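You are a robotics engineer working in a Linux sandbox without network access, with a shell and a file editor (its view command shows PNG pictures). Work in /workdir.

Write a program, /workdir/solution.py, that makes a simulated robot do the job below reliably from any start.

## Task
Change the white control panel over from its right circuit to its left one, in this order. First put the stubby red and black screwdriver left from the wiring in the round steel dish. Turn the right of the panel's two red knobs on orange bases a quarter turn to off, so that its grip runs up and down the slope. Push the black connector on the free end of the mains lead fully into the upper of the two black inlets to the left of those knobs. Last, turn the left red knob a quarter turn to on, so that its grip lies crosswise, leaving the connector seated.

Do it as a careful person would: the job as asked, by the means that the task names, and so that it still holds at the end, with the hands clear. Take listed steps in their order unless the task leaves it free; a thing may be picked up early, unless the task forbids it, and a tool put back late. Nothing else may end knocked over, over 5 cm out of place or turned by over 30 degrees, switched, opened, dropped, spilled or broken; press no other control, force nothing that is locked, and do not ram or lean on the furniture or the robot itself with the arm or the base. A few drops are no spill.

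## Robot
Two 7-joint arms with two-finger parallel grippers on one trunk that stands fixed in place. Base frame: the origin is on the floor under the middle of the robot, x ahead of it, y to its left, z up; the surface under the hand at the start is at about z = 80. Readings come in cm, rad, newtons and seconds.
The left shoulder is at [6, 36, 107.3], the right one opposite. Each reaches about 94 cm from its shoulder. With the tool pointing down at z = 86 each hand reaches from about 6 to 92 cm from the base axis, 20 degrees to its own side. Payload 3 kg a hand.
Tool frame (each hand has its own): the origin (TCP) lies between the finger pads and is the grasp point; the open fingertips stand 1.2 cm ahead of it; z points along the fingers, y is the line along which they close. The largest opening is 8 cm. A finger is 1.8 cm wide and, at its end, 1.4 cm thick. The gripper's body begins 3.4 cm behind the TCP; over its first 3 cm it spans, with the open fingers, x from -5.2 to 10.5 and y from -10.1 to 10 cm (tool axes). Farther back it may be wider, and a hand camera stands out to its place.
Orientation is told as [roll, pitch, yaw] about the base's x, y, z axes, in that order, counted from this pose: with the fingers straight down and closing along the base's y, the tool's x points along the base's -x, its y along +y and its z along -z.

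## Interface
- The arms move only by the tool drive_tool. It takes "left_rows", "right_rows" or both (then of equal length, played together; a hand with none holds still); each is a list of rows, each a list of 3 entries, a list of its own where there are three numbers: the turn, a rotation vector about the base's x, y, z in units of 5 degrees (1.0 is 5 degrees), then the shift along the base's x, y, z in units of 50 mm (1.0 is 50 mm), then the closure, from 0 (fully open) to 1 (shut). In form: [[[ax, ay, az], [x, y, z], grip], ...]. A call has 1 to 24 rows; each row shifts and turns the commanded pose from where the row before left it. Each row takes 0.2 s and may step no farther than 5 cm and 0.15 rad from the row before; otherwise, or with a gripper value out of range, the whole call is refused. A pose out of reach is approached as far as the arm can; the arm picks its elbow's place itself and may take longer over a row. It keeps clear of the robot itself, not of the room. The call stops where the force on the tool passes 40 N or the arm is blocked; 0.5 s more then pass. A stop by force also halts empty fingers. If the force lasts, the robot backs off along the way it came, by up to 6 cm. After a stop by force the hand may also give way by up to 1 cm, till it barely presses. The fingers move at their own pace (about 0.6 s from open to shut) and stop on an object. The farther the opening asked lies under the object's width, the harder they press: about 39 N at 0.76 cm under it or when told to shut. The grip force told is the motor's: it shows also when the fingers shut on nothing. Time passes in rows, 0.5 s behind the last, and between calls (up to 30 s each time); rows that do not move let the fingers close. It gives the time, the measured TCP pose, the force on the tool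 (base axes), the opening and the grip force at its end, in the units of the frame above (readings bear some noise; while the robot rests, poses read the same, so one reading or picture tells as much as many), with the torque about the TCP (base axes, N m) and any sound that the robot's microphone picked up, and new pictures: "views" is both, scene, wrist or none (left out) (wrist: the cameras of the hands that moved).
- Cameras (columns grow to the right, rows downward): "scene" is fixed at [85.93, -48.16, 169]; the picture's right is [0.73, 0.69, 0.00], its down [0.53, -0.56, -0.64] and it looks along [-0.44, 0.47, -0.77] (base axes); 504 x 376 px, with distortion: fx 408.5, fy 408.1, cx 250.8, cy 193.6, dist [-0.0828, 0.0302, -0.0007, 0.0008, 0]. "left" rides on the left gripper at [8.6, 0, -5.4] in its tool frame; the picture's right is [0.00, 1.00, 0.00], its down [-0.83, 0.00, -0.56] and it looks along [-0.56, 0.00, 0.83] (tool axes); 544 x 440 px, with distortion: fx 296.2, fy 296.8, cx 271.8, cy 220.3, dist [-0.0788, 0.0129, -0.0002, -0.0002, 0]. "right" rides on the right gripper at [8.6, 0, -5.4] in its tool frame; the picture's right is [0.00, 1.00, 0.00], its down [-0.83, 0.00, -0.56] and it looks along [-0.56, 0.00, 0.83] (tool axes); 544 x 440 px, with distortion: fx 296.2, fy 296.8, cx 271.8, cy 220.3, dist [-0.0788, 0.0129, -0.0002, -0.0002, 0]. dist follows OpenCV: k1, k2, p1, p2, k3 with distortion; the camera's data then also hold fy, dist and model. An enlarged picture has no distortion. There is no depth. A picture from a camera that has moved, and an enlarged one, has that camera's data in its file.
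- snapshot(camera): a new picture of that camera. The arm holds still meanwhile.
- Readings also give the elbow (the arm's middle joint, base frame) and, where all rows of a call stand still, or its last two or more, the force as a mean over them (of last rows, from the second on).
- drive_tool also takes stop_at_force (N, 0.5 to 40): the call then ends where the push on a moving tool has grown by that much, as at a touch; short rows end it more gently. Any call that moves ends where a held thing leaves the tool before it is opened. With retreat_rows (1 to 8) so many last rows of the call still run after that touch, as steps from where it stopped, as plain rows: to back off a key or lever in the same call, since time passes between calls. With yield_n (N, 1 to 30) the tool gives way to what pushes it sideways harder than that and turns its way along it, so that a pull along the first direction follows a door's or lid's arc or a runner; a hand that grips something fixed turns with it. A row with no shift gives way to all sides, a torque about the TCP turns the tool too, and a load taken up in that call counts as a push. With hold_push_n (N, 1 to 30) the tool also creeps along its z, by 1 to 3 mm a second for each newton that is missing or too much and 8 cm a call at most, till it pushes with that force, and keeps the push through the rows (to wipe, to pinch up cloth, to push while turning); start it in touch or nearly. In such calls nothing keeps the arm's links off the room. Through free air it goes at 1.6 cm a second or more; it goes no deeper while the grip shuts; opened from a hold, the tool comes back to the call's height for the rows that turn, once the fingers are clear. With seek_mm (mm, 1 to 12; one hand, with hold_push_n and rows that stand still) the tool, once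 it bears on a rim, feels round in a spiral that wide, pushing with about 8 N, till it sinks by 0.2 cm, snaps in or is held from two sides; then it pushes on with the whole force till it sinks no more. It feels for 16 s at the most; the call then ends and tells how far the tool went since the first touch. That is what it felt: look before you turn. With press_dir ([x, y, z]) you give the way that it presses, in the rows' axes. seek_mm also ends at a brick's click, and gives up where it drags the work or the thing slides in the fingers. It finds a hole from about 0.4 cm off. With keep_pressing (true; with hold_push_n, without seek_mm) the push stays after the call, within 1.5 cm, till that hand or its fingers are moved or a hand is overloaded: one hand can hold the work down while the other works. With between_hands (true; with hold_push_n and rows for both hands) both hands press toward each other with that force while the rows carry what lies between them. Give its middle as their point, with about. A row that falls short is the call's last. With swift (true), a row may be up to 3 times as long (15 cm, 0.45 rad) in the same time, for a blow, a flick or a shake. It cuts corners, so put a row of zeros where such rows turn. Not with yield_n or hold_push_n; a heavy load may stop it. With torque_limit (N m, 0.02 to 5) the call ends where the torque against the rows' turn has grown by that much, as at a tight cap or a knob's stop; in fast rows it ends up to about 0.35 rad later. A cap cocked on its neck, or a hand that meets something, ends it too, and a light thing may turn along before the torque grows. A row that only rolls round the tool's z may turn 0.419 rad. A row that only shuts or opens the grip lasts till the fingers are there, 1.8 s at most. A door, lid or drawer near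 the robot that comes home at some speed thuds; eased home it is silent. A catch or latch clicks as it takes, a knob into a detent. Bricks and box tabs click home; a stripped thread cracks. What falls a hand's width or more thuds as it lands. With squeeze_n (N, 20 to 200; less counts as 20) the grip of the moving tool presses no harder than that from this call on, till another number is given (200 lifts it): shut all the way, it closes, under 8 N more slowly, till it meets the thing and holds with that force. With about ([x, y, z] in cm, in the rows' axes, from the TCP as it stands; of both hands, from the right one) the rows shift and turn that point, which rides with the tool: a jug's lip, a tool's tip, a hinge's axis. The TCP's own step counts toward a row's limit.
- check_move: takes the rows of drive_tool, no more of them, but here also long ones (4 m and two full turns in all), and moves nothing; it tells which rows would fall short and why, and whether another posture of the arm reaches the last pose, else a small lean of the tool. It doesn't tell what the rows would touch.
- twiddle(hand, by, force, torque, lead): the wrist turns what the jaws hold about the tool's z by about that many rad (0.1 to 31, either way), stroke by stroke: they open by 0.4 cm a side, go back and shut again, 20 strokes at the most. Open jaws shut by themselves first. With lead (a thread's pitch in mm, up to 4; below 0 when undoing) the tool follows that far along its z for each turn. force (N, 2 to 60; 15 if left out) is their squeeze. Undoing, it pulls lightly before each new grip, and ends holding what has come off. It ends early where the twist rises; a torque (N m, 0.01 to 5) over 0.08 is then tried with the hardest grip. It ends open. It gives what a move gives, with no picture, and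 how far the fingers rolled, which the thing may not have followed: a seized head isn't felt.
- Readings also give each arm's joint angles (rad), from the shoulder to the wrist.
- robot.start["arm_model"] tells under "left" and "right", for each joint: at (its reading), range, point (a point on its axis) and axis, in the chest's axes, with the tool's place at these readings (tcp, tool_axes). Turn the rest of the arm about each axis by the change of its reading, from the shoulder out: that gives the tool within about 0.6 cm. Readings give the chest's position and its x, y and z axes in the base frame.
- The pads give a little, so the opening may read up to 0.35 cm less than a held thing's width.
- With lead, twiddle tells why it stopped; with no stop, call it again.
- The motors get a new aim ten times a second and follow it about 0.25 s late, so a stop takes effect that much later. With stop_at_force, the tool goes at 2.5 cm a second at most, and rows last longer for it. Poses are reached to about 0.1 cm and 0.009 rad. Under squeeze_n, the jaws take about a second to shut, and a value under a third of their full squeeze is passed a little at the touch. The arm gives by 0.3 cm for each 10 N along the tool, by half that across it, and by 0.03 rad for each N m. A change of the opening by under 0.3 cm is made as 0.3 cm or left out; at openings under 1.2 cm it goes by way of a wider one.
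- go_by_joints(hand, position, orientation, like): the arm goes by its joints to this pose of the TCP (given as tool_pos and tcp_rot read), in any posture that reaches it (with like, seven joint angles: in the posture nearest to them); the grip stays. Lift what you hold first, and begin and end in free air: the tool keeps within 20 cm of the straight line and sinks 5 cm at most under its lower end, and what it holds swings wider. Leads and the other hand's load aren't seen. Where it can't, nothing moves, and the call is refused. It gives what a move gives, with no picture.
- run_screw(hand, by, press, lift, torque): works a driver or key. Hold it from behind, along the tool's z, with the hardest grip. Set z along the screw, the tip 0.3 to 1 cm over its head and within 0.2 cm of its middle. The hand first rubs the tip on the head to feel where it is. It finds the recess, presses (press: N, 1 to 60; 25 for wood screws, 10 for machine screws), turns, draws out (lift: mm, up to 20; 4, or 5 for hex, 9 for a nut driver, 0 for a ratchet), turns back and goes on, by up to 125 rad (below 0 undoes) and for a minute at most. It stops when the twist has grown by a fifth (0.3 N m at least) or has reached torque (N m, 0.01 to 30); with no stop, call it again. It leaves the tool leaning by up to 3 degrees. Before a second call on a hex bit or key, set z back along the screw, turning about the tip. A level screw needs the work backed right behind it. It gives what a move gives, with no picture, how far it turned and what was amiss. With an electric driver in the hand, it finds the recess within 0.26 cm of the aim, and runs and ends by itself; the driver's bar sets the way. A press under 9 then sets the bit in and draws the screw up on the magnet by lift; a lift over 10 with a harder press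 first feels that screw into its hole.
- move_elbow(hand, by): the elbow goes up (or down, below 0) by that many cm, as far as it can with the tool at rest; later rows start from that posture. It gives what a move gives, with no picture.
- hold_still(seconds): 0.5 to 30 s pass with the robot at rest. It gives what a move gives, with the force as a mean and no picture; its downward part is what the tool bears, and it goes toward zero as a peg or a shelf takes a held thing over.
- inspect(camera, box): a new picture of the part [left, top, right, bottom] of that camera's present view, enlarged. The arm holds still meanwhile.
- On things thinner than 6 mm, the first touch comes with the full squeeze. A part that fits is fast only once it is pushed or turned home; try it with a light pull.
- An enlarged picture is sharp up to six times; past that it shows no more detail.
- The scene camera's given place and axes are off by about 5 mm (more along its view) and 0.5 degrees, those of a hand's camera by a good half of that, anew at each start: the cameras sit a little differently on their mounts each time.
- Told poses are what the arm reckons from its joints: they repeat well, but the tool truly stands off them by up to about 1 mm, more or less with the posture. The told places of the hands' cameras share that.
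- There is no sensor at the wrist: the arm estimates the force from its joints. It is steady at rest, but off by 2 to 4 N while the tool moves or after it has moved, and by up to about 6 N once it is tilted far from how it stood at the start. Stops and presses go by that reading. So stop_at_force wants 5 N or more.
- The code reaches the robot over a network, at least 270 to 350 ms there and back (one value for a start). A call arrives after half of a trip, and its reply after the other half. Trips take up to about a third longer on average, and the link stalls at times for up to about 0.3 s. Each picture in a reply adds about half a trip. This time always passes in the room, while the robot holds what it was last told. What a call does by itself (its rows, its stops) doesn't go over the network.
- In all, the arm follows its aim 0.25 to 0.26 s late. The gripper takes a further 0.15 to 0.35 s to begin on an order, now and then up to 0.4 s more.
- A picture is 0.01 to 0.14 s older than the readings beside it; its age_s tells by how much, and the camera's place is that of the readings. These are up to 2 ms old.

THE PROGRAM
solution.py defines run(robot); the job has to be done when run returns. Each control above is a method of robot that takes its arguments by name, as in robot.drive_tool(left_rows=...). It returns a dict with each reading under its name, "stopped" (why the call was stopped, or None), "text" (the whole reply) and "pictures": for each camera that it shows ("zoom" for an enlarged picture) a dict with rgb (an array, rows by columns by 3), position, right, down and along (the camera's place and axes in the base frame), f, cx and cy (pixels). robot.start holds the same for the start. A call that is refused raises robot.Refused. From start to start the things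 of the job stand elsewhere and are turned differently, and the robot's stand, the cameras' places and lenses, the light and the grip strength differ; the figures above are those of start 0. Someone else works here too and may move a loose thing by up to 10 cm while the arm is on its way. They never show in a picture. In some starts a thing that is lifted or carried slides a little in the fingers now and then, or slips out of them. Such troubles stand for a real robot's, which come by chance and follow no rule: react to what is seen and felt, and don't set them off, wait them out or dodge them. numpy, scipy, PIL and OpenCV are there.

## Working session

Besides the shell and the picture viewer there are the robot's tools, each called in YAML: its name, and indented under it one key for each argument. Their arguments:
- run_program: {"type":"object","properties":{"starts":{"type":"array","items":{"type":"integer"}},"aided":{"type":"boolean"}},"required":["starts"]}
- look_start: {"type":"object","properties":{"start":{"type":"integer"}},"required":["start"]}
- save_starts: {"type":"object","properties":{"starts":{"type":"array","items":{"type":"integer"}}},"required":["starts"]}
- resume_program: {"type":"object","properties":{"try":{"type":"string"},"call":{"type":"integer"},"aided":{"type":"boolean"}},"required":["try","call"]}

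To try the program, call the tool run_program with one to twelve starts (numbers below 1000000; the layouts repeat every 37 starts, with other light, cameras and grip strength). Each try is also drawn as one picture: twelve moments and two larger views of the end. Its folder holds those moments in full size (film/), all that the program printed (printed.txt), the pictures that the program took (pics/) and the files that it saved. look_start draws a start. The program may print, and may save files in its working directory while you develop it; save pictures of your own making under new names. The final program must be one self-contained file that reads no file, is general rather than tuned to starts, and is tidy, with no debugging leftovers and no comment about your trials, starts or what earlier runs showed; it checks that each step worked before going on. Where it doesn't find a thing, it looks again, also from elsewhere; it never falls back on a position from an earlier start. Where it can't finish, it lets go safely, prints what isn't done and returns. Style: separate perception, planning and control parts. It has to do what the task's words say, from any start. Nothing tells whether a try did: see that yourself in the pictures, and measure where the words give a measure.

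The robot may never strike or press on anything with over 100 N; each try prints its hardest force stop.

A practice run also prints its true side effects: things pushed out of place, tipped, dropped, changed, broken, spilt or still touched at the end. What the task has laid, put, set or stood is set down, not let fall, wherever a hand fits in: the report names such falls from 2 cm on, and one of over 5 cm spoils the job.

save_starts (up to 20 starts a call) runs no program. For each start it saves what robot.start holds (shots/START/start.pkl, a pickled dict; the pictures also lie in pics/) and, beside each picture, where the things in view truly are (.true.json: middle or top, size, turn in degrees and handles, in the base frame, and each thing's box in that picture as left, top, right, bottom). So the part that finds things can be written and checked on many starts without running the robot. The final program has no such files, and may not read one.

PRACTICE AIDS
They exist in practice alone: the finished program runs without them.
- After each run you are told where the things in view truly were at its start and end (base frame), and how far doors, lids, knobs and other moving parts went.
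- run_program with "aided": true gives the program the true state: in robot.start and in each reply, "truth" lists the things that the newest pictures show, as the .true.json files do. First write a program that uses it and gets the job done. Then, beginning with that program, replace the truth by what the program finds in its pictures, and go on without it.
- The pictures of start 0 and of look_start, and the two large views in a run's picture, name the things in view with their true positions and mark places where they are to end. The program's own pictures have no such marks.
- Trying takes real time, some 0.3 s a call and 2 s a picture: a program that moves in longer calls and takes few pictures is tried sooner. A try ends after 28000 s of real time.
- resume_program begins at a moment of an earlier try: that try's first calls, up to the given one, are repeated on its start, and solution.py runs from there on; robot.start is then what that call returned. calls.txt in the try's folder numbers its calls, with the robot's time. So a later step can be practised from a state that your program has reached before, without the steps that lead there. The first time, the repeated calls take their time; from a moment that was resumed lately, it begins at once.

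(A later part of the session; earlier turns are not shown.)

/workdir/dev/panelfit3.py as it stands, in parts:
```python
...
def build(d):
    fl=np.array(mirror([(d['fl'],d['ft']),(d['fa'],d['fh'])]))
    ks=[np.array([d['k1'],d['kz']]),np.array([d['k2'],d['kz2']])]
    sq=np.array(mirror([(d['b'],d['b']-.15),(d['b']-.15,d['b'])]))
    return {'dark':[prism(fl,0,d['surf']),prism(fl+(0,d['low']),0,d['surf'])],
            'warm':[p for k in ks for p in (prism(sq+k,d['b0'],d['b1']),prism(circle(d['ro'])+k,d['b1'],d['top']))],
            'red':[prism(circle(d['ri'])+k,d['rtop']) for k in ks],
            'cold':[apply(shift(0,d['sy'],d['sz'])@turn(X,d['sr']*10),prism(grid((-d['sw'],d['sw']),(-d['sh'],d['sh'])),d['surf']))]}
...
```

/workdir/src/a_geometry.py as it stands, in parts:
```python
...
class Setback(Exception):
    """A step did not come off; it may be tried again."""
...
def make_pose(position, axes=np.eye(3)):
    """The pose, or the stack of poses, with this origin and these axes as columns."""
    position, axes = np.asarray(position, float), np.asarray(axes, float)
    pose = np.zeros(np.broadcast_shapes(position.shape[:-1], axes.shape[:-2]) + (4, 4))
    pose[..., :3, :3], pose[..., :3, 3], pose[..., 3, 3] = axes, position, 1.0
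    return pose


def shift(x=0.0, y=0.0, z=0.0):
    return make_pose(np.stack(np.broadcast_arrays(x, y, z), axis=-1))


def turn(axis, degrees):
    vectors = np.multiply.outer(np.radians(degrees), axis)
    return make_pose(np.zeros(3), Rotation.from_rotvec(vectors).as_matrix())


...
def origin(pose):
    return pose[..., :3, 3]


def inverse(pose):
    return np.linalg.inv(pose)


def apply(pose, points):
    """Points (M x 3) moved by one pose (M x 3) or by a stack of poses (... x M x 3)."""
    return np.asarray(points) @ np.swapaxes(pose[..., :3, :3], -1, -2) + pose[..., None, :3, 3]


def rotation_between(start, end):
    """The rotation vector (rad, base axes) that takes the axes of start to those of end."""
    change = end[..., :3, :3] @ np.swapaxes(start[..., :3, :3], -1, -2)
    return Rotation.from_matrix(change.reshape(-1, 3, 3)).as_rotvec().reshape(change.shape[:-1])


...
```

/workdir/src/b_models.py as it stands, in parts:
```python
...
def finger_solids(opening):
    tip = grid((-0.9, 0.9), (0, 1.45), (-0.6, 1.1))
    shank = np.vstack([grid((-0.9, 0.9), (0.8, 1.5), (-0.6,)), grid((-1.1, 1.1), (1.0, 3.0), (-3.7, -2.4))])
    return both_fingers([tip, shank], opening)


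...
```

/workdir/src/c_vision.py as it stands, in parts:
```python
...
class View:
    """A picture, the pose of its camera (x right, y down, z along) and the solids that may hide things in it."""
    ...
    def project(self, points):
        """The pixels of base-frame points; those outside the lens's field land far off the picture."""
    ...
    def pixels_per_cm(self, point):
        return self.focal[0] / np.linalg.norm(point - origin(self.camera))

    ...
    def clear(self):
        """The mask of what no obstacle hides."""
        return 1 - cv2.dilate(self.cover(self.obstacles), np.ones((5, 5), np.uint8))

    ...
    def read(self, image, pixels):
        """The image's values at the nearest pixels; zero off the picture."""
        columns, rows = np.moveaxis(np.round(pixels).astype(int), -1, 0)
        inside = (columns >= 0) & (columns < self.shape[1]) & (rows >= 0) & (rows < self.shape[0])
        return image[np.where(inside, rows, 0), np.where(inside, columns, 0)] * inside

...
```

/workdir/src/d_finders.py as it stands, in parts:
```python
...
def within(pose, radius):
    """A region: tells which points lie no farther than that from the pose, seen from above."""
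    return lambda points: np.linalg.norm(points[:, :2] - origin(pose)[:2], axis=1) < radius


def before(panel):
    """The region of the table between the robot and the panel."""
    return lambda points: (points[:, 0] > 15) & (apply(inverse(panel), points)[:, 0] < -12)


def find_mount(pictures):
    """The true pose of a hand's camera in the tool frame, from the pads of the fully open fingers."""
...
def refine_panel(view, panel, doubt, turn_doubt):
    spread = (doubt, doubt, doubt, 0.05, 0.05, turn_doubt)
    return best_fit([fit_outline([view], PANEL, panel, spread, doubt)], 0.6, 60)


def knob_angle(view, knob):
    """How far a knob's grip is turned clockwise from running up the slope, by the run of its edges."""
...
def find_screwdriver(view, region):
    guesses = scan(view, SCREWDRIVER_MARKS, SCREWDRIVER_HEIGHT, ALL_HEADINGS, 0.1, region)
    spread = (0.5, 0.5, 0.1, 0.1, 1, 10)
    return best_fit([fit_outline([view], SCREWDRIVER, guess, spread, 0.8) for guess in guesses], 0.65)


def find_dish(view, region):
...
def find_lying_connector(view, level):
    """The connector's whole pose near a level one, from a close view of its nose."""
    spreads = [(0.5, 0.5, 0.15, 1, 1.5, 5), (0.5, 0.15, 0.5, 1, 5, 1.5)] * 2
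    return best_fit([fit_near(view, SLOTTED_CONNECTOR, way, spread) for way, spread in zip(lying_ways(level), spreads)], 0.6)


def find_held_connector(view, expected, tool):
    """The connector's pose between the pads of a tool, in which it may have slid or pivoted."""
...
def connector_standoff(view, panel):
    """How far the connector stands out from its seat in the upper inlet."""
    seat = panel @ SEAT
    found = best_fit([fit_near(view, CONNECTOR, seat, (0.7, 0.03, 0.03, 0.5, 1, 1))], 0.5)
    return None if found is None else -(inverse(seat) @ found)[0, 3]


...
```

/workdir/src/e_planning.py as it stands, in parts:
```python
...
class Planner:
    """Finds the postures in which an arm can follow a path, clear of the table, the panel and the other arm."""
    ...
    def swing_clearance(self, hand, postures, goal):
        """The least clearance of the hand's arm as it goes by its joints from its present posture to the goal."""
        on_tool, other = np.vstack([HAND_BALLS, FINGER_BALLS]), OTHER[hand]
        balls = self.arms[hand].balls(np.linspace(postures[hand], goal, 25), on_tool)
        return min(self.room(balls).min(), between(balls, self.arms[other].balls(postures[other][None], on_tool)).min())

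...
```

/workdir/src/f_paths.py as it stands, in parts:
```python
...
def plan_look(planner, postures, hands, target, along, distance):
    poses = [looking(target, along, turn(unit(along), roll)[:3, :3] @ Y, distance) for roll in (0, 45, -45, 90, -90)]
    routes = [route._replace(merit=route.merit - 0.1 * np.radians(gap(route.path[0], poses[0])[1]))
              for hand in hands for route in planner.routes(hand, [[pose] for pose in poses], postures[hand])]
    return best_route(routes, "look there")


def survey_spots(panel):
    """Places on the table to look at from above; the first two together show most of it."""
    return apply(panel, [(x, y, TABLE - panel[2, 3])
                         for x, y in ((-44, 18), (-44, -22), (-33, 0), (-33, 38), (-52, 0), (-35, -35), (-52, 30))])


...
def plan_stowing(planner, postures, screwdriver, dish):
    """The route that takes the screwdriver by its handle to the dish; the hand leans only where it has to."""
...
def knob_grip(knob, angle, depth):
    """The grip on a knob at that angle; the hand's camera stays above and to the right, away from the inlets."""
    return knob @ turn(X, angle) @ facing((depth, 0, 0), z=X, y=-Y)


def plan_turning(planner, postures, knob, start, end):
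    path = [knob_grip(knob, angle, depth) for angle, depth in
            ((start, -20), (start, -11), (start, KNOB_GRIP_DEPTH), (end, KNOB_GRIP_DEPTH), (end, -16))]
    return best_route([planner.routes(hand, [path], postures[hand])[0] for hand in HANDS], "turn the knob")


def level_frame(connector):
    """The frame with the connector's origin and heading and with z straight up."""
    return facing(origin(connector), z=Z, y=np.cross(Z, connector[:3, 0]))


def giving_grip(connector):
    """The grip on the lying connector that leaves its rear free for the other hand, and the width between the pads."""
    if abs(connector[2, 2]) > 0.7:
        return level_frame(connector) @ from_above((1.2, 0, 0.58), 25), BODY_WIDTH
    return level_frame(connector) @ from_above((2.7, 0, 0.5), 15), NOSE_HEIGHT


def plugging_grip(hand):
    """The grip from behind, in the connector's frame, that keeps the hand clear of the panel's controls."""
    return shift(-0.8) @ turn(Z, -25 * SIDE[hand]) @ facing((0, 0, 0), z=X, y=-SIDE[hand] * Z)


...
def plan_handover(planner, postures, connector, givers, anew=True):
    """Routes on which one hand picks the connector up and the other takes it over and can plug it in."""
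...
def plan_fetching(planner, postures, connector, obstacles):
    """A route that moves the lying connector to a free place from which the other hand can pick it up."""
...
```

```bash
cd /workdir && cat > src/g_control.py <<'E'


# ---------------------------------------------------------------------------------------------------------------
# Control
# ---------------------------------------------------------------------------------------------------------------

ROWS_PER_CALL = 24
ROW_TURN = 0.12
BRISK, GENTLE, CREEP = 2.5, 1.0, 0.3  # cm in a row


class Body:
    """Moves the arms and takes pictures; it keeps the latest readings."""

    def __init__(self, robot):
        self.robot, self.readings = robot, dict(robot.start)
        self.closure = dict.fromkeys(HANDS, 0.0)
        self.mounts = dict.fromkeys(HANDS, CAMERA)

    def call(self, control, **arguments):
        try:
            reply = getattr(self.robot, control)(**arguments)
        except self.robot.Refused as refusal:
            raise Setback(f"{control} was refused: {refusal}") from refusal
        self.readings.update(reply)
        return reply

    def pose(self, hand):
        turned = Rotation.from_euler("xyz", self.readings[f"{hand}_tcp_rot"]).as_matrix()
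        return make_pose(self.readings[f"{hand}_tool_pos"], turned) @ DOWN

    def width(self, hand):
        return self.readings[f"{hand}_width"]

    @property
    def postures(self):
        return {hand: np.array(self.readings[f"{hand}_joint angles"]) for hand in HANDS}

    def drive(self, hand, steps, **options):
        """Plays steps of a shift and a rotation vector (rad); tells why the arm stopped early, if it did."""
        rows = [[(np.degrees(step[3:]) / 5).tolist(), (step[:3] / 5).tolist(), self.closure[hand]] for step in steps]
        for first in range(0, len(rows), ROWS_PER_CALL):
            reply = self.call("drive_tool", **{f"{hand}_rows": rows[first:first + ROWS_PER_CALL]}, **options)
            if reply["stopped"]:
                return reply["stopped"]
        return None

    def stay(self, hand, rows, **options):
        return self.drive(hand, np.zeros((rows, 6)), **options)

    def follow(self, hand, path, pace, **options):
        steps = []
        for start, end in itertools.pairwise([self.pose(hand), *path]):
            way, turning = origin(end) - origin(start), rotation_between(start, end)
            count = int(max(np.linalg.norm(way) / pace, np.linalg.norm(turning) / ROW_TURN)) + 1
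            steps += [np.append(way, turning) / count] * count
        return self.drive(hand, steps, **options)

    def move(self, hand, *path, pace=BRISK, **options):
        """Follows a path on which nothing should be met."""
        stopped = self.follow(hand, path, pace, **options)
        distance, angle = gap(self.pose(hand), path[-1])
        if stopped or distance > 1 or angle > 4:
            raise Setback(f"the {hand} hand did not arrive ({stopped or 'out of reach'})")

    def feel(self, hand, goal, force):
        """Creeps toward the goal until it meets that force; tells how far short of the goal it ended."""
        self.follow(hand, [goal], CREEP, stop_at_force=force)
        return gap(self.pose(hand), goal)[0]

    def swing(self, hand, pose, posture):
        orientation = Rotation.from_matrix((pose @ DOWN)[:3, :3]).as_euler("xyz")
        stopped = self.call("go_by_joints", hand=hand, position=origin(pose).tolist(),
                            orientation=orientation.tolist(), like=posture.tolist())["stopped"]
        if stopped:
            raise Setback(f"the {hand} arm was stopped ({stopped})")

    def set_opening(self, hand, opening):
        """Sets the fingers; an opening of zero grips. Tells the width that they end at."""
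        self.closure[hand] = 1 - opening / FULL_OPENING
        self.stay(hand, 2)
        return self.width(hand)

    def picture(self, camera):
        return self.call("snapshot", camera=camera)["pictures"][camera]

    def view_of(self, camera, picture):
        """The view of a picture taken at the latest readings, with the robot's hands as its obstacles."""
        given = make_pose(picture["position"], np.column_stack([picture["right"], picture["down"], picture["along"]]))
        obstacles = [apply(self.pose(hand), solid) for hand in HANDS
                     for solid in finger_solids(self.width(hand)) + (HAND_SOLIDS if hand != camera else [])]
        if camera not in HANDS:
            return View(picture, given, obstacles)
        tool = make_pose(origin(self.pose(camera)), (given @ inverse(CAMERA))[:3, :3])
        return View(picture, tool @ self.mounts[camera], obstacles)

    def view(self, camera):
        return self.view_of(camera, self.picture(camera))

    def close_view(self, hand, points, border):
        """An enlarged view of the hand's camera that holds these points with a border (cm) around them."""
        whole = View(self.robot.start["pictures"][hand], self.pose(hand) @ self.mounts[hand])
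        pixels, size = whole.project(points), np.array(whole.shape[::-1])
        half = np.ptp(pixels, axis=0) / 2 + border * whole.pixels_per_cm(points.mean(axis=0))
        half = size * np.clip((half / size).max(), 0.1, 0.5)
        middle = np.clip((pixels.min(axis=0) + pixels.max(axis=0)) / 2, half, size - half)
        box = [int(value) for value in (*(middle - half), *(middle + half))]
        return self.view_of(hand, self.call("inspect", camera=hand, box=box)["pictures"]["zoom"])


class Pilot:
    """Takes the hands between the places of work, and keeps track of what they hold."""

    def __init__(self, body, planner):
        self.body, self.planner = body, planner
        self.loads = {}

    def clearance(self, hand, goal):
        return self.planner.swing_clearance(hand, self.body.postures, goal)

    def is_parked(self, hand):
        return np.abs(self.body.postures[hand] - self.planner.rest[hand]).max() < 0.3

    def park(self, hand):
        if self.is_parked(hand):
            return
        for _ in range(3):
            if self.clearance(hand, self.planner.rest[hand]) > 5:
                break
            self.body.follow(hand, [shift(-2, SIDE[hand] * 3, 7) @ self.body.pose(hand)], BRISK)
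        self.body.swing(hand, self.planner.rest_pose[hand], self.planner.rest[hand])

    def enter(self, route, opening):
        """Takes the route's empty hand to the start of its path, with the other one out of the way if need be."""
        hand, goal = route.hand, route.postures[0]
        for obstructing in (OTHER[hand], hand):
            if obstructing not in self.loads and self.clearance(hand, goal) < 5:
                self.park(obstructing)
        if self.clearance(hand, goal) < 1:
            raise Setback(f"the {hand} arm has no free way")
        self.body.swing(hand, route.path[0], goal)
        if abs(self.body.width(hand) - opening) > 0.1:
            self.body.set_opening(hand, opening)

    def begin(self, route, opening):
        """Enters a route that needs the whole room between the robot and the panel."""
        self.park(OTHER[route.hand])
        self.enter(route, opening)

    def grasp(self, hand, grip, width, resting):
        """Moves in along the fingers and grips; resting is where the hand can set the thing down again."""
        self.body.move(hand, grip @ shift(z=-4))
        if self.body.feel(hand, grip, 9) > 0.4:
            raise Setback(f"the {hand} fingers met something on their way in")
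        found = self.body.set_opening(hand, 0)
        if abs(found - width) > 0.35:
            raise Setback(f"the {hand} fingers closed on {found:.1f} cm instead of {width:.1f} cm")
        self.loads[hand] = Load(found, resting)

    def holds(self, hand):
        return hand in self.loads and self.body.width(hand) > 0.45 * self.loads[hand].width

    def carry(self, hand, *path, pace=BRISK):
        self.body.move(hand, *path, pace=pace)
        if not self.holds(hand):
            raise Setback(f"the {hand} hand lost what it held")

    def let_go(self, hand, back):
        """Opens the fingers a little and draws them back along themselves."""
        self.loads.pop(hand, None)
        self.body.set_opening(hand, min(self.body.width(hand) + 1.5, FULL_OPENING))
        self.body.move(hand, self.body.pose(hand) @ shift(z=-back), pace=1.5)

    def lower(self, hand, pose):
        """Lowers what the hand holds until it rests; tells how far above the pose that happened."""
        self.carry(hand, shift(z=3.5) @ pose, pace=GENTLE)
        self.body.feel(hand, shift(z=-0.5) @ pose, 8)
        return self.body.pose(hand)[2, 3] - pose[2, 3]

    def set_down(self, hand, pose):
        self.carry(hand, CARRY @ pose)
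        self.lower(hand, pose)
        self.let_go(hand, 8)

    def free_hands(self):
        """Sets down what is still held and parks both hands; a hand that is stuck does not hinder the other."""
        for hand in sorted(HANDS, key=self.holds):
            try:
                if self.holds(hand):
                    self.set_down(hand, self.loads[hand].resting)
                elif not self.is_parked(hand):
                    self.let_go(hand, 6)
                self.loads.pop(hand, None)
                self.park(hand)
            except Setback as setback:
                print(f"While freeing the {hand} hand: {setback}")
E
sed -i 's/^ROWS_PER_CALL = 24/Load = namedtuple("Load", "width resting")\n\nROWS_PER_CALL = 24/' src/g_control.py
cat > src/h_job.py <<'E'


# ---------------------------------------------------------------------------------------------------------------
# The job
# ---------------------------------------------------------------------------------------------------------------

ATTEMPTS = 8
HANDLE_WIDTH = 3.35
KNOB_TOLERANCE = 6.0
PLUG_TRAVEL = 1.6
PANEL_MIDDLE = FACE @ shift(0, -6, -1)


def required(found, name):
    if found is None:
        raise Setback(f"the {name} was not seen")
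    return found


class Job:
    """The steps of the job. Each one looks first, checks its result and raises a Setback where that is amiss."""

    def __init__(self, robot):
        self.body, self.planner = Body(robot), Planner(robot.start)
        self.pilot = Pilot(self.body, self.planner)
        self.places = {}
        self.pad_pictures = {hand: [robot.start["pictures"][hand]] for hand in HANDS}

    @property
    def panel(self):
        return self.planner.panel

    def look(self, target, along, distance, hands=HANDS):
        """Takes a free hand to a view of the target; returns that hand."""
        hands = [hand for hand in hands if hand not in self.pilot.loads]
        route = plan_look(self.planner, self.body.postures, hands, target, along, distance)
        self.pilot.enter(route, FULL_OPENING)
        return route.hand

    def find_panel(self):
        for camera in (*HANDS, "scene"):
            self.planner.panel = find_panel(self.body.view(camera))
            if self.panel is not None:
                return
        for y in (0, 25, -25):
            self.planner.panel = find_panel(self.body.view(self.look(np.array([75, y, 95]), (0.6, 0, -0.8), 50)))
            if self.panel is not None:
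                return
        raise Setback("the panel was not seen")

    def survey(self, hand):
        """Notes the loose things that the hand's camera shows, once it is known how that camera is mounted."""
        picture = self.body.picture(hand)
        if self.body.mounts[hand] is CAMERA:
            self.pad_pictures[hand].append(picture)
            mount = find_mount(self.pad_pictures[hand])
            self.body.mounts[hand] = CAMERA if mount is None else mount
        view = self.body.view_of(hand, picture)
        for name, finder in FINDERS.items():
            if self.places.get(name) is None:
                self.places[name] = finder(view, before(self.panel))

    def prepare(self):
        self.find_panel()
        for hand, spot in zip(HANDS, survey_spots(self.panel)):
            self.survey(self.look(spot, -Z, 44, [hand]))

    def locate(self, name):
        """Where a loose thing was last seen; one that has been lost from sight is looked for."""
        for spot in survey_spots(self.panel):
            if self.places.get(name) is not None:
                break
            self.survey(self.look(spot, -Z, 44))
        return required(self.places.get(name), name)

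    def confirm(self, name, hand):
        """A thing's place as the hand's camera shows it now; the place is forgotten, as the hand goes for it."""
        expected = self.places.pop(name)
        found = required(FINDERS[name](self.body.view(hand), within(expected, 18)), name)
        distance, angle = gap(found, level_frame(expected))
        if distance > 2.5 or angle > 20:
            self.places[name] = found
            raise Setback(f"the {name} has moved")
        return found

    def measure_panel(self, hand, points, border):
        """Corrects the panel's pose from the whole picture and then from an enlarged part; returns that part."""
        self.planner.panel = required(refine_panel(self.body.view(hand), self.panel, 0.8, 1.5), "panel")
        view = self.body.close_view(hand, points, border)
        self.planner.panel = required(refine_panel(view, self.panel, 0.2, 0.3), "panel")
        return view

    def stow_screwdriver(self):
        screwdriver, dish = self.locate("screwdriver"), self.locate("dish")
        route = plan_stowing(self.planner, self.body.postures, screwdriver, dish)
        hand, to_grip = route.hand, inverse(screwdriver) @ route.path[2]
        self.pilot.begin(route, 5.6)
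        self.body.move(hand, route.path[1])
        grip = level_frame(self.confirm("screwdriver", hand)) @ to_grip
        grip[2, 3] = route.path[2][2, 3]
        self.pilot.grasp(hand, grip, HANDLE_WIDTH, grip)
        self.pilot.carry(hand, CARRY @ grip, pace=GENTLE)
        self.lay_in_dish(hand, route.path[5])
        self.body.move(hand, shift(z=6) @ self.body.pose(hand))
        view = self.body.view(hand)
        dish = self.places["dish"] = required(find_dish(view, within(self.places["dish"], 12)), "dish")
        required(find_screwdriver(view, within(dish, DISH_RADIUS)), "screwdriver in the dish")

    def lay_in_dish(self, hand, pose):
        """Carries the screwdriver to its pose in the dish, following the dish if that has been moved."""
        for _ in range(4):
            self.pilot.carry(hand, CARRY @ pose)
            expected, dish = self.places["dish"], None
            for rise in (0, 12, 12):
                if dish is None:
                    self.pilot.carry(hand, shift(z=rise) @ self.body.pose(hand))
                    dish = find_dish(self.body.view(hand), within(expected, 25))
            self.places["dish"] = dish
            offset = origin(required(dish, "dish"))[:2] - origin(expected)[:2]
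            pose = shift(*offset) @ pose
            if np.linalg.norm(offset) > 2:
                continue
            if self.pilot.lower(hand, pose) < 1.2:
                return self.pilot.let_go(hand, 6)
        raise Setback("the screwdriver did not come to rest in the dish")

    def turn_knob(self, name, start, end):
        route = plan_turning(self.planner, self.body.postures, self.panel @ KNOBS[name], start, end)
        hand = route.hand
        self.pilot.begin(route, 1.8)
        angle = self.read_knob(hand, name)
        if abs(angle - end) < KNOB_TOLERANCE:
            return
        self.body.move(hand, knob_grip(self.panel @ KNOBS[name], angle, -11))
        self.measure_panel(hand, origin(self.panel @ KNOBS[name])[None], 7)
        knob = self.panel @ KNOBS[name]
        self.body.move(hand, knob_grip(knob, angle, -6), pace=GENTLE)
        if self.body.feel(hand, knob_grip(knob, angle, KNOB_GRIP_DEPTH), 8) > 0.35:
            raise Setback(f"the fingers did not get onto the {name} knob")
        if not 0.8 < self.body.set_opening(hand, 0) < 1.8:
            raise Setback(f"the fingers did not close on the {name} knob's grip")
        spin = np.sign(end - angle) * (abs(end - angle) + 1)
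        self.body.follow(hand, [knob @ turn(X, spin) @ inverse(knob) @ self.body.pose(hand)], CREEP, torque_limit=1.2)
        self.body.set_opening(hand, 1.9)
        self.body.move(hand, self.body.pose(hand) @ shift(z=-3), pace=GENTLE)
        self.body.move(hand, self.body.pose(hand) @ shift(z=-13))
        if abs(self.read_knob(hand, name) - end) > KNOB_TOLERANCE:
            raise Setback(f"the {name} knob is not turned all the way")

    def read_knob(self, hand, name):
        view = self.measure_panel(hand, origin(self.panel @ KNOBS[name])[None], 8)
        return required(knob_angle(view, self.panel @ KNOBS[name]), f"{name} knob's grip")

    def switch_off(self):
        self.turn_knob("right", KNOB_ON, KNOB_OFF)

    def switch_on(self):
        self.turn_knob("left", KNOB_OFF, KNOB_ON)

    def reach_for_connector(self, route):
        """Enters a route that picks the connector up; returns its whole pose as seen from close by."""
        self.pilot.begin(route, 4.6)
        self.body.move(route.hand, route.path[1])
        level = self.confirm("connector", route.hand)
        view = self.body.close_view(route.hand, apply(level, np.vstack(CONNECTOR["dark"])), 1.5)
        return required(find_lying_connector(view, level), "connector's nose")

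    def pick_connector(self, hand, connector):
        grip, width = giving_grip(connector)
        self.pilot.grasp(hand, grip, width, grip)
        self.pilot.carry(hand, CARRY @ grip, pace=GENTLE)
        return inverse(grip) @ connector

    def fetch_connector(self, connector):
        """Lays the connector down where it can be handed to the arm that reaches the inlet."""
        route = plan_fetching(self.planner, self.body.postures, connector, [self.locate("dish")])
        seen = self.reach_for_connector(route)
        held = self.pick_connector(route.hand, seen)
        place = route.path[-1] @ inverse(route.path[2]) @ level_frame(connector)
        place[2, 3] = seen[2, 3]
        self.pilot.set_down(route.hand, place @ inverse(level_frame(seen)) @ seen @ inverse(held))
        self.places["connector"] = place

    def hand_over(self):
        """Picks the connector up and passes it to the other hand; returns that hand and the pose in it."""
        connector = self.locate("connector")
        plan = plan_handover(self.planner, self.body.postures, connector, HANDS)
        if plan is None:
            self.fetch_connector(connector)
            plan = plan_handover(self.planner, self.body.postures, self.locate("connector"), HANDS)
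        giver, taker = required(plan, "way to hand the connector over").give.hand, plan.take.hand
        connector = self.reach_for_connector(plan.give)
        plan = required(plan_handover(self.planner, self.body.postures, connector, [giver], anew=False), "way")
        held = self.pick_connector(giver, connector)
        self.pilot.carry(giver, plan.give.path[-1])
        self.pilot.enter(plan.take, 4.8)
        connector = self.see_held(taker, giver, held)
        grip = connector @ plugging_grip(taker)
        self.body.move(taker, grip @ shift(z=-10))
        resting = shift(*origin(connector)[:2], TABLE + 3.3) @ turn(Y, 62) @ plugging_grip(taker)
        self.pilot.grasp(taker, grip, BODY_HEIGHT, resting)
        self.pilot.let_go(giver, 9)
        self.pilot.park(giver)
        return taker, inverse(plugging_grip(taker))

    def see_held(self, camera, hand, held):
        """The pose of the connector that the hand holds, as the given hand's camera shows it."""
        expected = self.body.pose(hand) @ held
        view = self.body.close_view(camera, apply(expected, np.vstack(CONNECTOR["dark"])), 1.2)
        return required(find_held_connector(view, expected, self.body.pose(hand)), "connector in the fingers")

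    def depth(self, hand, held):
        """How far the held connector is from its seat."""
        return -(inverse(self.panel @ SEAT) @ self.body.pose(hand) @ held)[0, 3]

    def insert(self, hand, held):
        for _ in range(4):
            blank = self.panel @ SEAT @ shift(-4.5, 5 - 2 * SIDE[hand])
            self.pilot.carry(hand, blank @ shift(-6) @ inverse(held), blank @ inverse(held))
            held = inverse(self.body.pose(hand)) @ self.see_held(hand, hand, held)
            self.pilot.carry(hand, self.panel @ SEAT @ shift(-4.5) @ inverse(held), pace=GENTLE)
            self.measure_panel(hand, apply(self.panel @ FACE, [(0, 0, 0), (0, 0, -4)]), 4)
            seat, inward = self.panel @ SEAT, (self.panel @ FACE)[:3, 0].tolist()
            self.pilot.carry(hand, seat @ shift(-PLUG_TRAVEL - 0.7) @ inverse(held), pace=GENTLE)
            self.pilot.carry(hand, seat @ shift(-PLUG_TRAVEL - 0.5) @ inverse(held), pace=GENTLE)
            self.body.feel(hand, seat @ inverse(held), 12)
            if self.depth(hand, held) > 0.9:
                self.body.stay(hand, 3, hold_push_n=18, seek_mm=5, press_dir=inward)
            if self.depth(hand, held) < 0.9:
                self.body.stay(hand, 6, hold_push_n=22, press_dir=inward)
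                return self.pilot.let_go(hand, 7)
            self.pilot.carry(hand, shift(*-3 * np.array(inward)) @ self.body.pose(hand), pace=GENTLE)
        raise Setback("the connector did not go into the inlet")

    def check_seating(self, hand):
        view = self.measure_panel(hand, apply(self.panel @ FACE, [(-5, 0, 0), (0, 0, 0), (0, 0, -4)]), 4)
        if required(connector_standoff(view, self.panel), "connector in the inlet") > 0.3:
            raise Setback("the connector is not fully seated")

    def plug_in(self):
        hand, held = self.hand_over()
        self.insert(hand, held)
        self.check_seating(hand)

    def persist(self, step):
        """Tries a step until it comes off; tells whether it did."""
        for _ in range(ATTEMPTS):
            try:
                step()
                return True
            except Setback as setback:
                print(f"Setback: {setback}")
                self.pilot.free_hands()
        return False


def run(robot):
    job = Job(robot)
    steps = [("find the panel", job.prepare),
             ("put the screwdriver in the dish", job.stow_screwdriver),
             ("turn the right knob off", job.switch_off),
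             ("plug the connector into the upper inlet", job.plug_in),
             ("turn the left knob on", job.switch_on)]
    while steps and job.persist(steps[0][1]):
        steps.pop(0)
    job.pilot.free_hands()
    print("Not done: " + "; ".join(name for name, _ in steps) if steps else "The job is done.")
E
cat > dev/tail.py <<'E'

# ======== development wrapper (not part of the final program) ========
import pickle, sys, time, traceback
np.set_printoptions(suppress=True, linewidth=200, precision=2)
_LOG = open('log.txt', 'w'); _N = [0]; _TRUTH = {}; _CLOCK = [0]
def _log(*a):
    print(f'[{_N[0]:3} {_CLOCK[0]:5.1f}]', *a, file=_LOG, flush=True)
_print = print
def print(*a, **k):
    _print(*a, **k)
    if 'file' not in k: _log('>>>', *a)
def _head(P): return np.degrees(np.arctan2(P[1, 0], P[0, 0]))
def _short(v):
    if isinstance(v, np.ndarray) and v.shape == (4, 4):
        return f'{origin(v)} h{_head(v):.1f} p{-np.degrees(np.arcsin(v[2,0])):.1f} top{v[:3,2]}'
    return f'{v:.2f}' if isinstance(v, float) else str(v)[:80]
_call = Body.call
def _logged_call(self, control, **arguments):
    _N[0] += 1
    who = sys._getframe(1)
    while who and not isinstance(who.f_locals.get('self'), Job): who = who.f_back
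    try:
        reply = _call(self, control, **arguments)
    except Setback:
        _N[0] -= 1; raise
    _CLOCK[0] = reply.get('clock', _CLOCK[0])
    t = reply.get('truth'); t = t.get('things') if isinstance(t, dict) else t
    if t and reply.get('pictures'):
        for x in t: _TRUTH[x['name']] = (_N[0], {k: v for k, v in x.items() if k in ('centre', 'yaw', 'tilt', 'now')})
    if control in ('drive_tool', 'go_by_joints'):
        h = arguments.get('hand') or ('left' if 'left_rows' in arguments else 'right')
        opts = ' '.join(f'{k}={v}' for k, v in arguments.items() if k in ('stop_at_force', 'hold_push_n', 'seek_mm', 'torque_limit'))
        extra = [l for l in reply['text'].split('\n') if not l.startswith(('left', 'right', 'chest', 'clock', 'stopped'))]
        _log(who.f_code.co_name if who else '', control[:5], h[0], opts, np.array(reply[h + '_tool_pos']), 'F', np.array(reply[h + '_ft_force']),
             'T%.2f' % np.linalg.norm(reply[h + '_ft_torque']), 'w', reply[h + '_width'], 'STOP ' + reply['stopped'][:70] if reply['stopped'] else '', str(extra)[:200] if extra else '')
    return reply
Body.call = _logged_call
_SUP = []
_best_fit = best_fit
def best_fit(fits, *a):
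    _SUP.append([(round(float(f.support), 2), f.edges) for f in sorted(fits, key=lambda f: -f.support)[:2]]); return _best_fit(fits, *a)
_KEYS = {'screwdriver': 'stubby screwdriver', 'dish': 'steel parts dish', 'connector': 'mains lead connector', 'panel': 'upper power inlet'}
def _watch(name):
    inner = globals()[name]
    def outer(*a):
        _SUP.clear(); out = inner(*a); truth = ''
        for k, v in _KEYS.items():
            if k in name and _TRUTH.get(v, (0,))[0] == _N[0]:
                truth = str(_TRUTH[v][1])
                if isinstance(out, np.ndarray): truth += f" err {origin(out @ FACE @ shift(1.05) if k == 'panel' else out) - _TRUTH[v][1]['centre']}"
        _log('   ', name, _short(out), _SUP, truth)
        if isinstance(a[0], View):
            v = a[0]; pic = dict(rgb=v.rgb.astype(np.uint8), f=v.focal[0], fy=v.focal[1], cx=v.centre[0], cy=v.centre[1], dist=v.distortion)
            pickle.dump(dict(picture=pic, camera=v.camera, obstacles=v.obstacles, args=[x for x in a[1:] if not callable(x)], out=out, truth=dict(_TRUTH)), open(f'v{_N[0]:03}_{name}.pkl', 'wb'))
        return out
    globals()[name] = outer
for _name in WATCHED: _watch(_name)
FINDERS = {"screwdriver": find_screwdriver, "dish": find_dish, "connector": find_connector}
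_run = run
def run(robot):
    t0 = time.time()
    try: _run(robot)
    except Exception: _log(traceback.format_exc()); raise
    _print('calls', _N[0], 'clock', _CLOCK[0], 'real %.0f' % (time.time() - t0))
E
cat > build.sh <<'E'
#!/bin/bash
# ./build.sh dev|final
cd /workdir
cat src/[a-y]_*.py > solution.py
if [ "$1" = dev ]; then
python - <<'P' >> solution.py
import re
names=re.findall(r'^def (\w+)\(',open('/workdir/src/d_finders.py').read(),re.M)
print('\nWATCHED =',[n for n in names if n not in ('within','before','lying_ways')])
P
cat dev/tail.py >> solution.py
fi
python -m py_compile solution.py && wc -l solution.py
E
chmod +x build.sh; ./build.sh dev
```

```text
1334 solution.py
```

run_program:
  starts: [0]
  aided: true

```text
start 0: the program ran to its end; ended at 344 s after 150 calls; force stops 0; side effects: nut dish was pushed out of place; picture: runs/013_start0/film.png
truly, at the start (base frame, cm): stubby screwdriver middle [24.4, -9.1, 81.6], turned 99.0 degrees; steel parts dish middle [28.9, -32.8, 82.1], turned 91.0 degrees; right isolator knob middle [74.1, -22.6, 100.6], turned to 90.0 degrees (shut 0.0, open 90.0); mains lead connector middle [47.8, 24.4, 81.0], turned 0.0 degrees; upper power inlet middle [77.4, -4.9, 99.6], turned -90.0 degrees; left isolator knob middle [74.0, -14.3, 100.6], turned to 0.0 degrees (shut 0.0, open 90.0); first selector knob middle [80.0, 3.6, 105.3], turned to 0.0 degrees (shut 0.0, open 45.0); first breaker switch middle [85.2, 4.4, 109.5], turned to -0.0 degrees (shut 0.0, open 76.0); second breaker switch middle [85.2, 2.6, 109.5], turned to -0.0 degrees (shut 0.0, open 76.0); third breaker switch middle [85.2, 0.8, 109.5], turned to -0.0 degrees (shut 0.0, open 76.0); fourth breaker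 switch middle [85.2, -1.0, 109.5], turned to -0.0 degrees (shut 0.0, open 76.0); second selector knob middle [80.0, -3.1, 105.3], turned to 0.0 degrees (shut 0.0, open 45.0); fifth breaker switch middle [85.2, -2.8, 109.5], turned to -0.0 degrees (shut 0.0, open 76.0); sixth breaker switch middle [85.2, -4.6, 109.5], turned to -0.0 degrees (shut 0.0, open 76.0); seventh breaker switch middle [85.2, -6.4, 109.5], turned to -0.0 degrees (shut 0.0, open 76.0); fifth selector knob middle [80.0, -23.2, 105.3], turned to 0.0 degrees (shut 0.0, open 45.0)
truly, at the end (base frame, cm): stubby screwdriver middle [27.8, -23.3, 83.0], turned 94.0 degrees; steel parts dish middle [27.8, -23.9, 82.1], turned 102.0 degrees; right isolator knob middle [74.1, -22.6, 100.6], turned to 90.0 degrees (shut 0.0, open 90.0); mains lead connector middle [47.8, 24.4, 81.0], turned 0.0 degrees; upper power inlet middle [77.4, -4.9, 99.6], turned -90.0 degrees; left isolator knob middle [74.0, -14.3, 100.6], turned to 0.0 degrees (shut 0.0, open 90.0)
truly, parts that move: right isolator knob turns from 0 (shut) to 90 (open) degrees: 90 at the start, 90 to 90 on the way, 90 at the end; left isolator knob turns from 0 (shut) to 90 (open) degrees: 0 at the start, 0 to 0 on the way, 0 at the end; first selector knob turns from 0 (shut) to 45 (open) degrees: 0 at the start, 0 to 0 on the way, 0 at the end; first breaker switch turns from 0 (shut) to 76 (open) degrees: -0 at the start, -0 to -0 on the way, -0 at the end; second breaker switch turns from 0 (shut) to 76 (open) degrees: -0 at the start, -0 to -0 on the way, -0 at the end; third breaker switch turns from 0 (shut) to 76 (open) degrees: -0 at the start, -0 to -0 on the way, -0 at the end; fourth breaker switch turns from 0 (shut) to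 76 (open) degrees: -0 at the start, -0 to -0 on the way, -0 at the end; second selector knob turns from 0 (shut) to 45 (open) degrees: 0 at the start, 0 to 0 on the way, 0 at the end
Setback: the screwdriver did not come to rest in the dish
Setback: the left hand did not arrive (stopped in row 6 (left hand): the held thing left the tool; the commanded pose is now the measured one)
While freeing the left hand: the left hand lost what it held
Setback: the left hand did not arrive (stopped in row 4 (left hand): the held thing left the tool; the commanded pose is now the measured one)
While freeing the left hand: the left hand lost what it held
Setback: the screwdriver was not seen
Setback: the screwdriver was not seen
Setback: the screwdriver was not seen
Setback: the screwdriver was not seen
Setback: the screwdriver was not seen
Not done: put the screwdriver in the dish; turn the right knob off; plug the connector into the upper inlet; turn the left knob on
calls 150 clock 343.4 real 394
```

```bash
cd /workdir && head -75 runs/013_start0/log.txt | cut -c1-230
```

```text
[  1   0.0]     find_panel None [[]] {'centre': [77.4, -4.9, 99.6], 'yaw': -90.0, 'tilt': 44}
[  2   0.0]     find_panel None [[]] {'centre': [77.4, -4.9, 99.6], 'yaw': -90.0, 'tilt': 44}
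[  3   0.0]     find_panel [ 76.98  -4.78 100.46] h0.1 p0.0 top[ 0. -0.  1.] [[(0.93, 159), (0.39, 162)]] {'centre': [77.4, -4.9, 99.6], 'yaw': -90.0, 'tilt': 44} err [0.31 0.12 0.1 ]
[  4   4.3] look go_by l  [ 36.97  13.13 114.71] F [0.8 0.2 1.1] T0.07 w 8.01  
[  5   4.3]     find_mount [ 8.65  0.12 -5.51] h90.0 p0.1 top[-0.56  0.    0.83] [[(0.9, 218)]] 
[  5   4.3]     find_screwdriver [24.38 -9.12 81.66] h97.0 p0.1 top[-0.  0.  1.] [[(0.88, 33), (0.62, 34)]] {'centre': [24.4, -9.1, 81.6], 'yaw': 99.0, 'tilt': 0} err [-0.02 -0.02  0.06]
[  5   4.3]     find_dish None [[(0.31, 29)]] {'centre': [28.9, -32.8, 82.1], 'yaw': 91.0, 'tilt': 0}
[  5   4.3]     find_connector [47.61 24.21 81.09] h90.0 p-0.0 top[ 0. -0.  1.] [[(1.0, 33), (1.0, 33)]] {'centre': [47.8, 24.4, 81.0], 'yaw': 0.0, 'tilt': 90} err [-0.19 -0.19  0.09]
[  6   8.7] look go_by r  [ 37.03 -26.85 114.65] F [ 2.  -0.1  0.7] T0.07 w 8.01  
[  7   8.7]     find_mount [ 8.44 -0.1  -4.99] h90.0 p0.0 top[-0.56  0.    0.83] [[(0.81, 236)]] 
[  7   8.7]     find_dish [ 28.88 -32.8   80.02] h0.0 p0.0 top[ 0. -0.  1.] [[(0.88, 88), (0.18, 85)]] {'centre': [28.9, -32.8, 82.1], 'yaw': 91.0, 'tilt': 0} err [-0.02  0.   -2.08]
[  8  14.7] stow_screwdriver go_by r  [ 34.03 -56.92 123.9 ] F [0.6 0.7 1. ] T0.09 w 8.01  
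[  9  17.0] stow_screwdriver go_by l  [ 24.74 -11.72 101.88] F [0.6 0.7 1.3] T0.13 w 8.01  
[ 10  18.7] stow_screwdriver drive l  [ 24.66 -11.79 101.9 ] F [0.6 0.6 1.6] T0.15 w 5.59  
[ 11  20.6] stow_screwdriver drive l  [ 24.78 -11.81  89.92] F [0.8 0.6 1. ] T0.12 w 5.59  
[ 12  20.6]     find_screwdriver [24.38 -9.03 81.81] h97.6 p1.1 top[-0.    0.02  1.  ] [[(0.81, 97), (0.81, 97)]] {'centre': [24.4, -9.1, 81.6], 'yaw': 99.0, 'tilt': 0} err [-0.02  0.07  0.21]
[ 13  22.8] stow_screwdriver drive l  [ 24.71 -11.7   85.94] F [-0.4  0.4  0.5] T0.03 w 5.59  
[ 14  26.5] stow_screwdriver drive l stop_at_force=9 [ 24.71 -11.74  81.89] F [ 0.3  0.5 -0.4] T0.15 w 5.59  
[ 15  28.4] stow_screwdriver drive l  [ 24.71 -11.73  81.89] F [ 0.2  0.5 -0.3] T0.12 w 3.51  
[ 16  30.7] stow_screwdriver drive l  [ 24.71 -11.65  87.92] F [ 0.6  0.3 -0.4] T0.29 w 3.51  
[ 17  33.5] lay_in_dish drive l  [ 29.21 -35.47  87.85] F [ 0.1  0.4 -0.4] T0.33 w 3.51  
[ 18  34.6] lay_in_dish drive l  [ 29.21 -35.47  87.84] F [ 0.   0.2 -0.6] T0.25 w 3.51  
[ 19  34.6]     find_dish [ 28.87 -32.79  80.04] h-0.0 p-0.0 top[-0. -0.  1.] [[(0.84, 210), (0.1, 126)]] {'centre': [28.9, -32.8, 82.1], 'yaw': 91.0, 'tilt': 0} err [-0.03  0.01 -2.06]
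[ 20  40.7] lay_in_dish drive l  [ 29.2  -35.49  85.45] F [ 0.2  1.1 -0.5] T0.27 w 3.51  
[ 21  43.7] lay_in_dish drive l stop_at_force=8 [ 29.22 -35.51  83.28] F [0.4 0.3 0.5] T0.21 w 3.48 STOP stopped in row 11 (left hand): the force on the tool changed by as muc 
[ 22  45.0] lay_in_dish drive l  [ 29.26 -35.41  87.89] F [ 0.3  0.4 -1. ] T0.19 w 3.48  
[ 23  46.1] lay_in_dish drive l  [ 29.15 -35.44  87.92] F [ 0.3  0.  -0.4] T0.25 w 3.48  
[ 24  46.1]     find_dish [ 28.88 -32.79  80.06] h0.0 p-0.0 top[-0. -0.  1.] [[(0.84, 209), (0.07, 117)]] {'centre': [28.9, -32.8, 82.1], 'yaw': 91.0, 'tilt': 0} err [-0.02  0.01 -2.04]
[ 25  53.1] lay_in_dish drive l  [ 29.22 -35.49  85.42] F [-0.4  0.5 -0.5] T0.24 w 3.48  
[ 26  56.0] lay_in_dish drive l stop_at_force=8 [ 29.22 -35.51  83.29] F [0.2 0.  0.8] T0.11 w 3.48 STOP stopped in row 10 (left hand): the force on the tool changed by as muc 
[ 27  57.3] lay_in_dish drive l  [ 29.25 -35.45  87.81] F [ 1.2 -0.2 -0.2] T0.22 w 3.48  
[ 28  58.4] lay_in_dish drive l  [ 29.24 -35.45  87.86] F [ 1.  -0.1  0.3] T0.18 w 3.48  
[ 29  58.4]     find_dish [ 28.86 -32.8   80.05] h0.0 p-0.0 top[-0. -0.  1.] [[(0.8, 212), (0.13, 118)]] {'centre': [28.9, -32.8, 82.1], 'yaw': 91.0, 'tilt': 0} err [-0.04 -0.   -2.05]
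[ 30  65.0] lay_in_dish drive l  [ 29.16 -35.52  85.51] F [-1.   0.8 -0.3] T0.19 w 3.48  
[ 31  68.0] lay_in_dish drive l stop_at_force=8 [ 29.17 -35.52  83.28] F [-0.6  0.4  0.6] T0.17 w 3.48 STOP stopped in row 10 (left hand): the force on the tool changed by as muc 
[ 32  69.2] lay_in_dish drive l  [ 29.14 -35.42  87.86] F [-0.5  1.3 -0.6] T0.23 w 3.48  
[ 33  70.3] lay_in_dish drive l  [ 29.16 -35.44  87.88] F [-0.2  1.4 -0.1] T0.25 w 3.48  
[ 34  70.3]     find_dish [ 28.87 -32.8   80.05] h0.0 p-0.0 top[-0. -0.  1.] [[(0.83, 212), (0.1, 126)]] {'centre': [28.9, -32.8, 82.1], 'yaw': 91.0, 'tilt': 0} err [-0.03 -0.   -2.05]
[ 35  76.3] lay_in_dish drive l  [ 29.21 -35.45  85.43] F [0.  1.5 0. ] T0.21 w 3.48  
[ 36  79.3] lay_in_dish drive l stop_at_force=8 [ 29.24 -35.52  83.29] F [0.4 0.  0.9] T0.31 w 3.48 STOP stopped in row 11 (left hand): the force on the tool changed by as muc 
[ 36  79.3] >>> Setback: the screwdriver did not come to rest in the dish
[ 37  82.2] persist drive l  [ 24.77 -11.59  87.83] F [ 0.2  0.  -1.3] T0.12 w 3.43  
[ 38  83.7] persist drive l  [ 24.68 -11.8   85.45] F [ 1.5  1.7 -0.2] T0.46 w 3.43  
[ 39  87.6] persist drive l stop_at_force=8 [ 24.68 -11.68  81.77] F [ 0.3 -0.3  1.1] T0.31 w 3.43 STOP stopped in row 14 (left hand): the force on the tool changed by as muc 
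[ 40  89.2] persist drive l  [ 24.68 -11.68  81.77] F [ 0.2 -0.3  0.9] T0.31 w 4.91  
[ 41  91.4] persist drive l  [ 24.69 -11.62  89.73] F [ 0.6  0.1 -0.4] T0.16 w 4.91  
[ 42  94.7] persist go_by l  [ 34.03  56.94 124.06] F [1.4 0.1 1.2] T0.21 w 4.91  
[ 43  97.3] look go_by l  [ 37.06  13.1  114.66] F [1.5 0.  1. ] T0.17 w 4.91  
[ 44  99.7] look drive l  [ 37.01  13.16 114.66] F [ 2.1 -0.2  0.5] T0.24 w 8.01  
[ 45  99.7]     find_screwdriver [24.15 -9.19 81.66] h93.7 p0.1 top[-0.  0.  1.] [[(0.76, 34), (0.4, 35)]] {'centre': [24.2, -9.0, 81.6], 'yaw': 97.0, 'tilt': 0} err [-0.05 -0.19  0.06]
[ 46 104.7] stow_screwdriver go_by l  [ 24.33 -11.85 101.92] F [ 0.2 -0.4  1.1] T0.23 w 8.01  
[ 47 106.4] stow_screwdriver drive l  [ 24.35 -11.9  101.92] F [-0.1 -0.4  1.3] T0.21 w 5.59  
[ 48 108.4] stow_screwdriver drive l  [ 24.25 -11.85  89.93] F [ 0.8 -0.2  0.7] T0.21 w 5.59  
[ 49 108.4]     find_screwdriver [24.15 -8.96 81.76] h95.3 p0.8 top[-0.    0.01  1.  ] [[(0.82, 97), (0.82, 97)]] {'centre': [24.2, -9.0, 81.6], 'yaw': 97.0, 'tilt': 0} err [-0.05  0.04  0.16]
[ 50 110.7] stow_screwdriver drive l  [ 24.43 -11.6   85.89] F [0.2 0.  1.2] T0.31 w 5.59  
[ 51 114.3] stow_screwdriver drive l stop_at_force=9 [ 24.43 -11.63  82.01] F [0.7 0.  0.7] T0.35 w 5.59  
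[ 52 116.5] stow_screwdriver drive l  [ 24.42 -11.62  81.99] F [0.7 1.  0.6] T0.40 w 3.48  
[ 53 118.2] stow_screwdriver drive l  [ 24.4  -11.63  87.02] F [-0.1 -0.6  0.7] T0.09 w 2.13 STOP stopped in row 6 (left hand): the held thing left the tool; the comman 
[ 53 118.2] >>> Setback: the left hand did not arrive (stopped in row 6 (left hand): the held thing left the tool; the commanded pose is now the measured one)
[ 54 119.4] persist drive l  [ 24.43 -11.6   87.86] F [-0.2  0.1 -0.4] T0.10 w 0.0  
[ 54 119.4] >>> While freeing the left hand: the left hand lost what it held
[ 55 122.3] look go_by r  [ 36.95  13.25 114.59] F [ 1.8 -0.3  1.9] T0.17 w 8.01  
[ 56 122.3]     find_screwdriver [24.15 -7.53 81.66] h99.1 p0.0 top[-0.  0.  1.] [[(0.67, 33), (0.45, 33)]] {'centre': [24.2, -8.0, 81.6], 'yaw': 99.0, 'tilt': 22} err [-0.05  0.47  0.06]
[ 57 128.0] stow_screwdriver go_by r  [ 33.99 -56.95 124.03] F [ 1.4 -0.5  2. ] T0.20 w 8.01  
[ 58 129.6] stow_screwdriver go_by l  [ 24.55 -10.19 101.88] F [-0.3  0.9  0.9] T0.10 w 0.0  
[ 59 131.5] stow_screwdriver drive l  [ 24.55 -10.19 101.88] F [-0.3  0.9  1.1] T0.11 w 5.59  
[ 60 133.5] stow_screwdriver drive l  [ 24.56 -10.23  89.97] F [0.7 1.  0.8] T0.23 w 5.59  
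[ 61 133.5]     find_screwdriver [24.05 -7.92 81.76] h100.5 p0.8 top[-0.    0.01  1.  ] [[(0.8, 93), (0.8, 93)]] {'centre': [24.2, -8.0, 81.6], 'yaw': 99.0, 'tilt': 22} err [-0.15  0.08  0.16]
[ 62 135.8] stow_screwdriver drive l  [ 24.46 -10.53  85.9 ] F [-0.1 -0.1  1.5] T0.31 w 5.59  
[ 63 139.4] stow_screwdriver drive l stop_at_force=9 [ 24.66 -10.54  82.  ] F [0.6 1.  0.7] T0.27 w 5.59  
[ 64 141.6] stow_screwdriver drive l  [ 24.68 -10.54  82.  ] F [0.7 1.3 0.2] T0.27 w 3.51  
[ 65 143.7] stow_screwdriver drive l  [ 24.58 -10.57  87.91] F [-0.3  0.  -1.3] T0.25 w 3.51  
[ 66 146.9] lay_in_dish drive l  [ 29.25 -35.45  87.86] F [-0.5  0.6 -0.4] T0.26 w 3.51  
[ 67 147.9] lay_in_dish drive l  [ 29.27 -35.43  87.91] F [-0.1  0.6 -0.3] T0.28 w 3.51  
[ 68 147.9]     find_dish None [[(0.1, 132), (0.09, 131)]] {'centre': [27.8, -23.9, 82.1], 'yaw': 102.0, 'tilt': 0}
```

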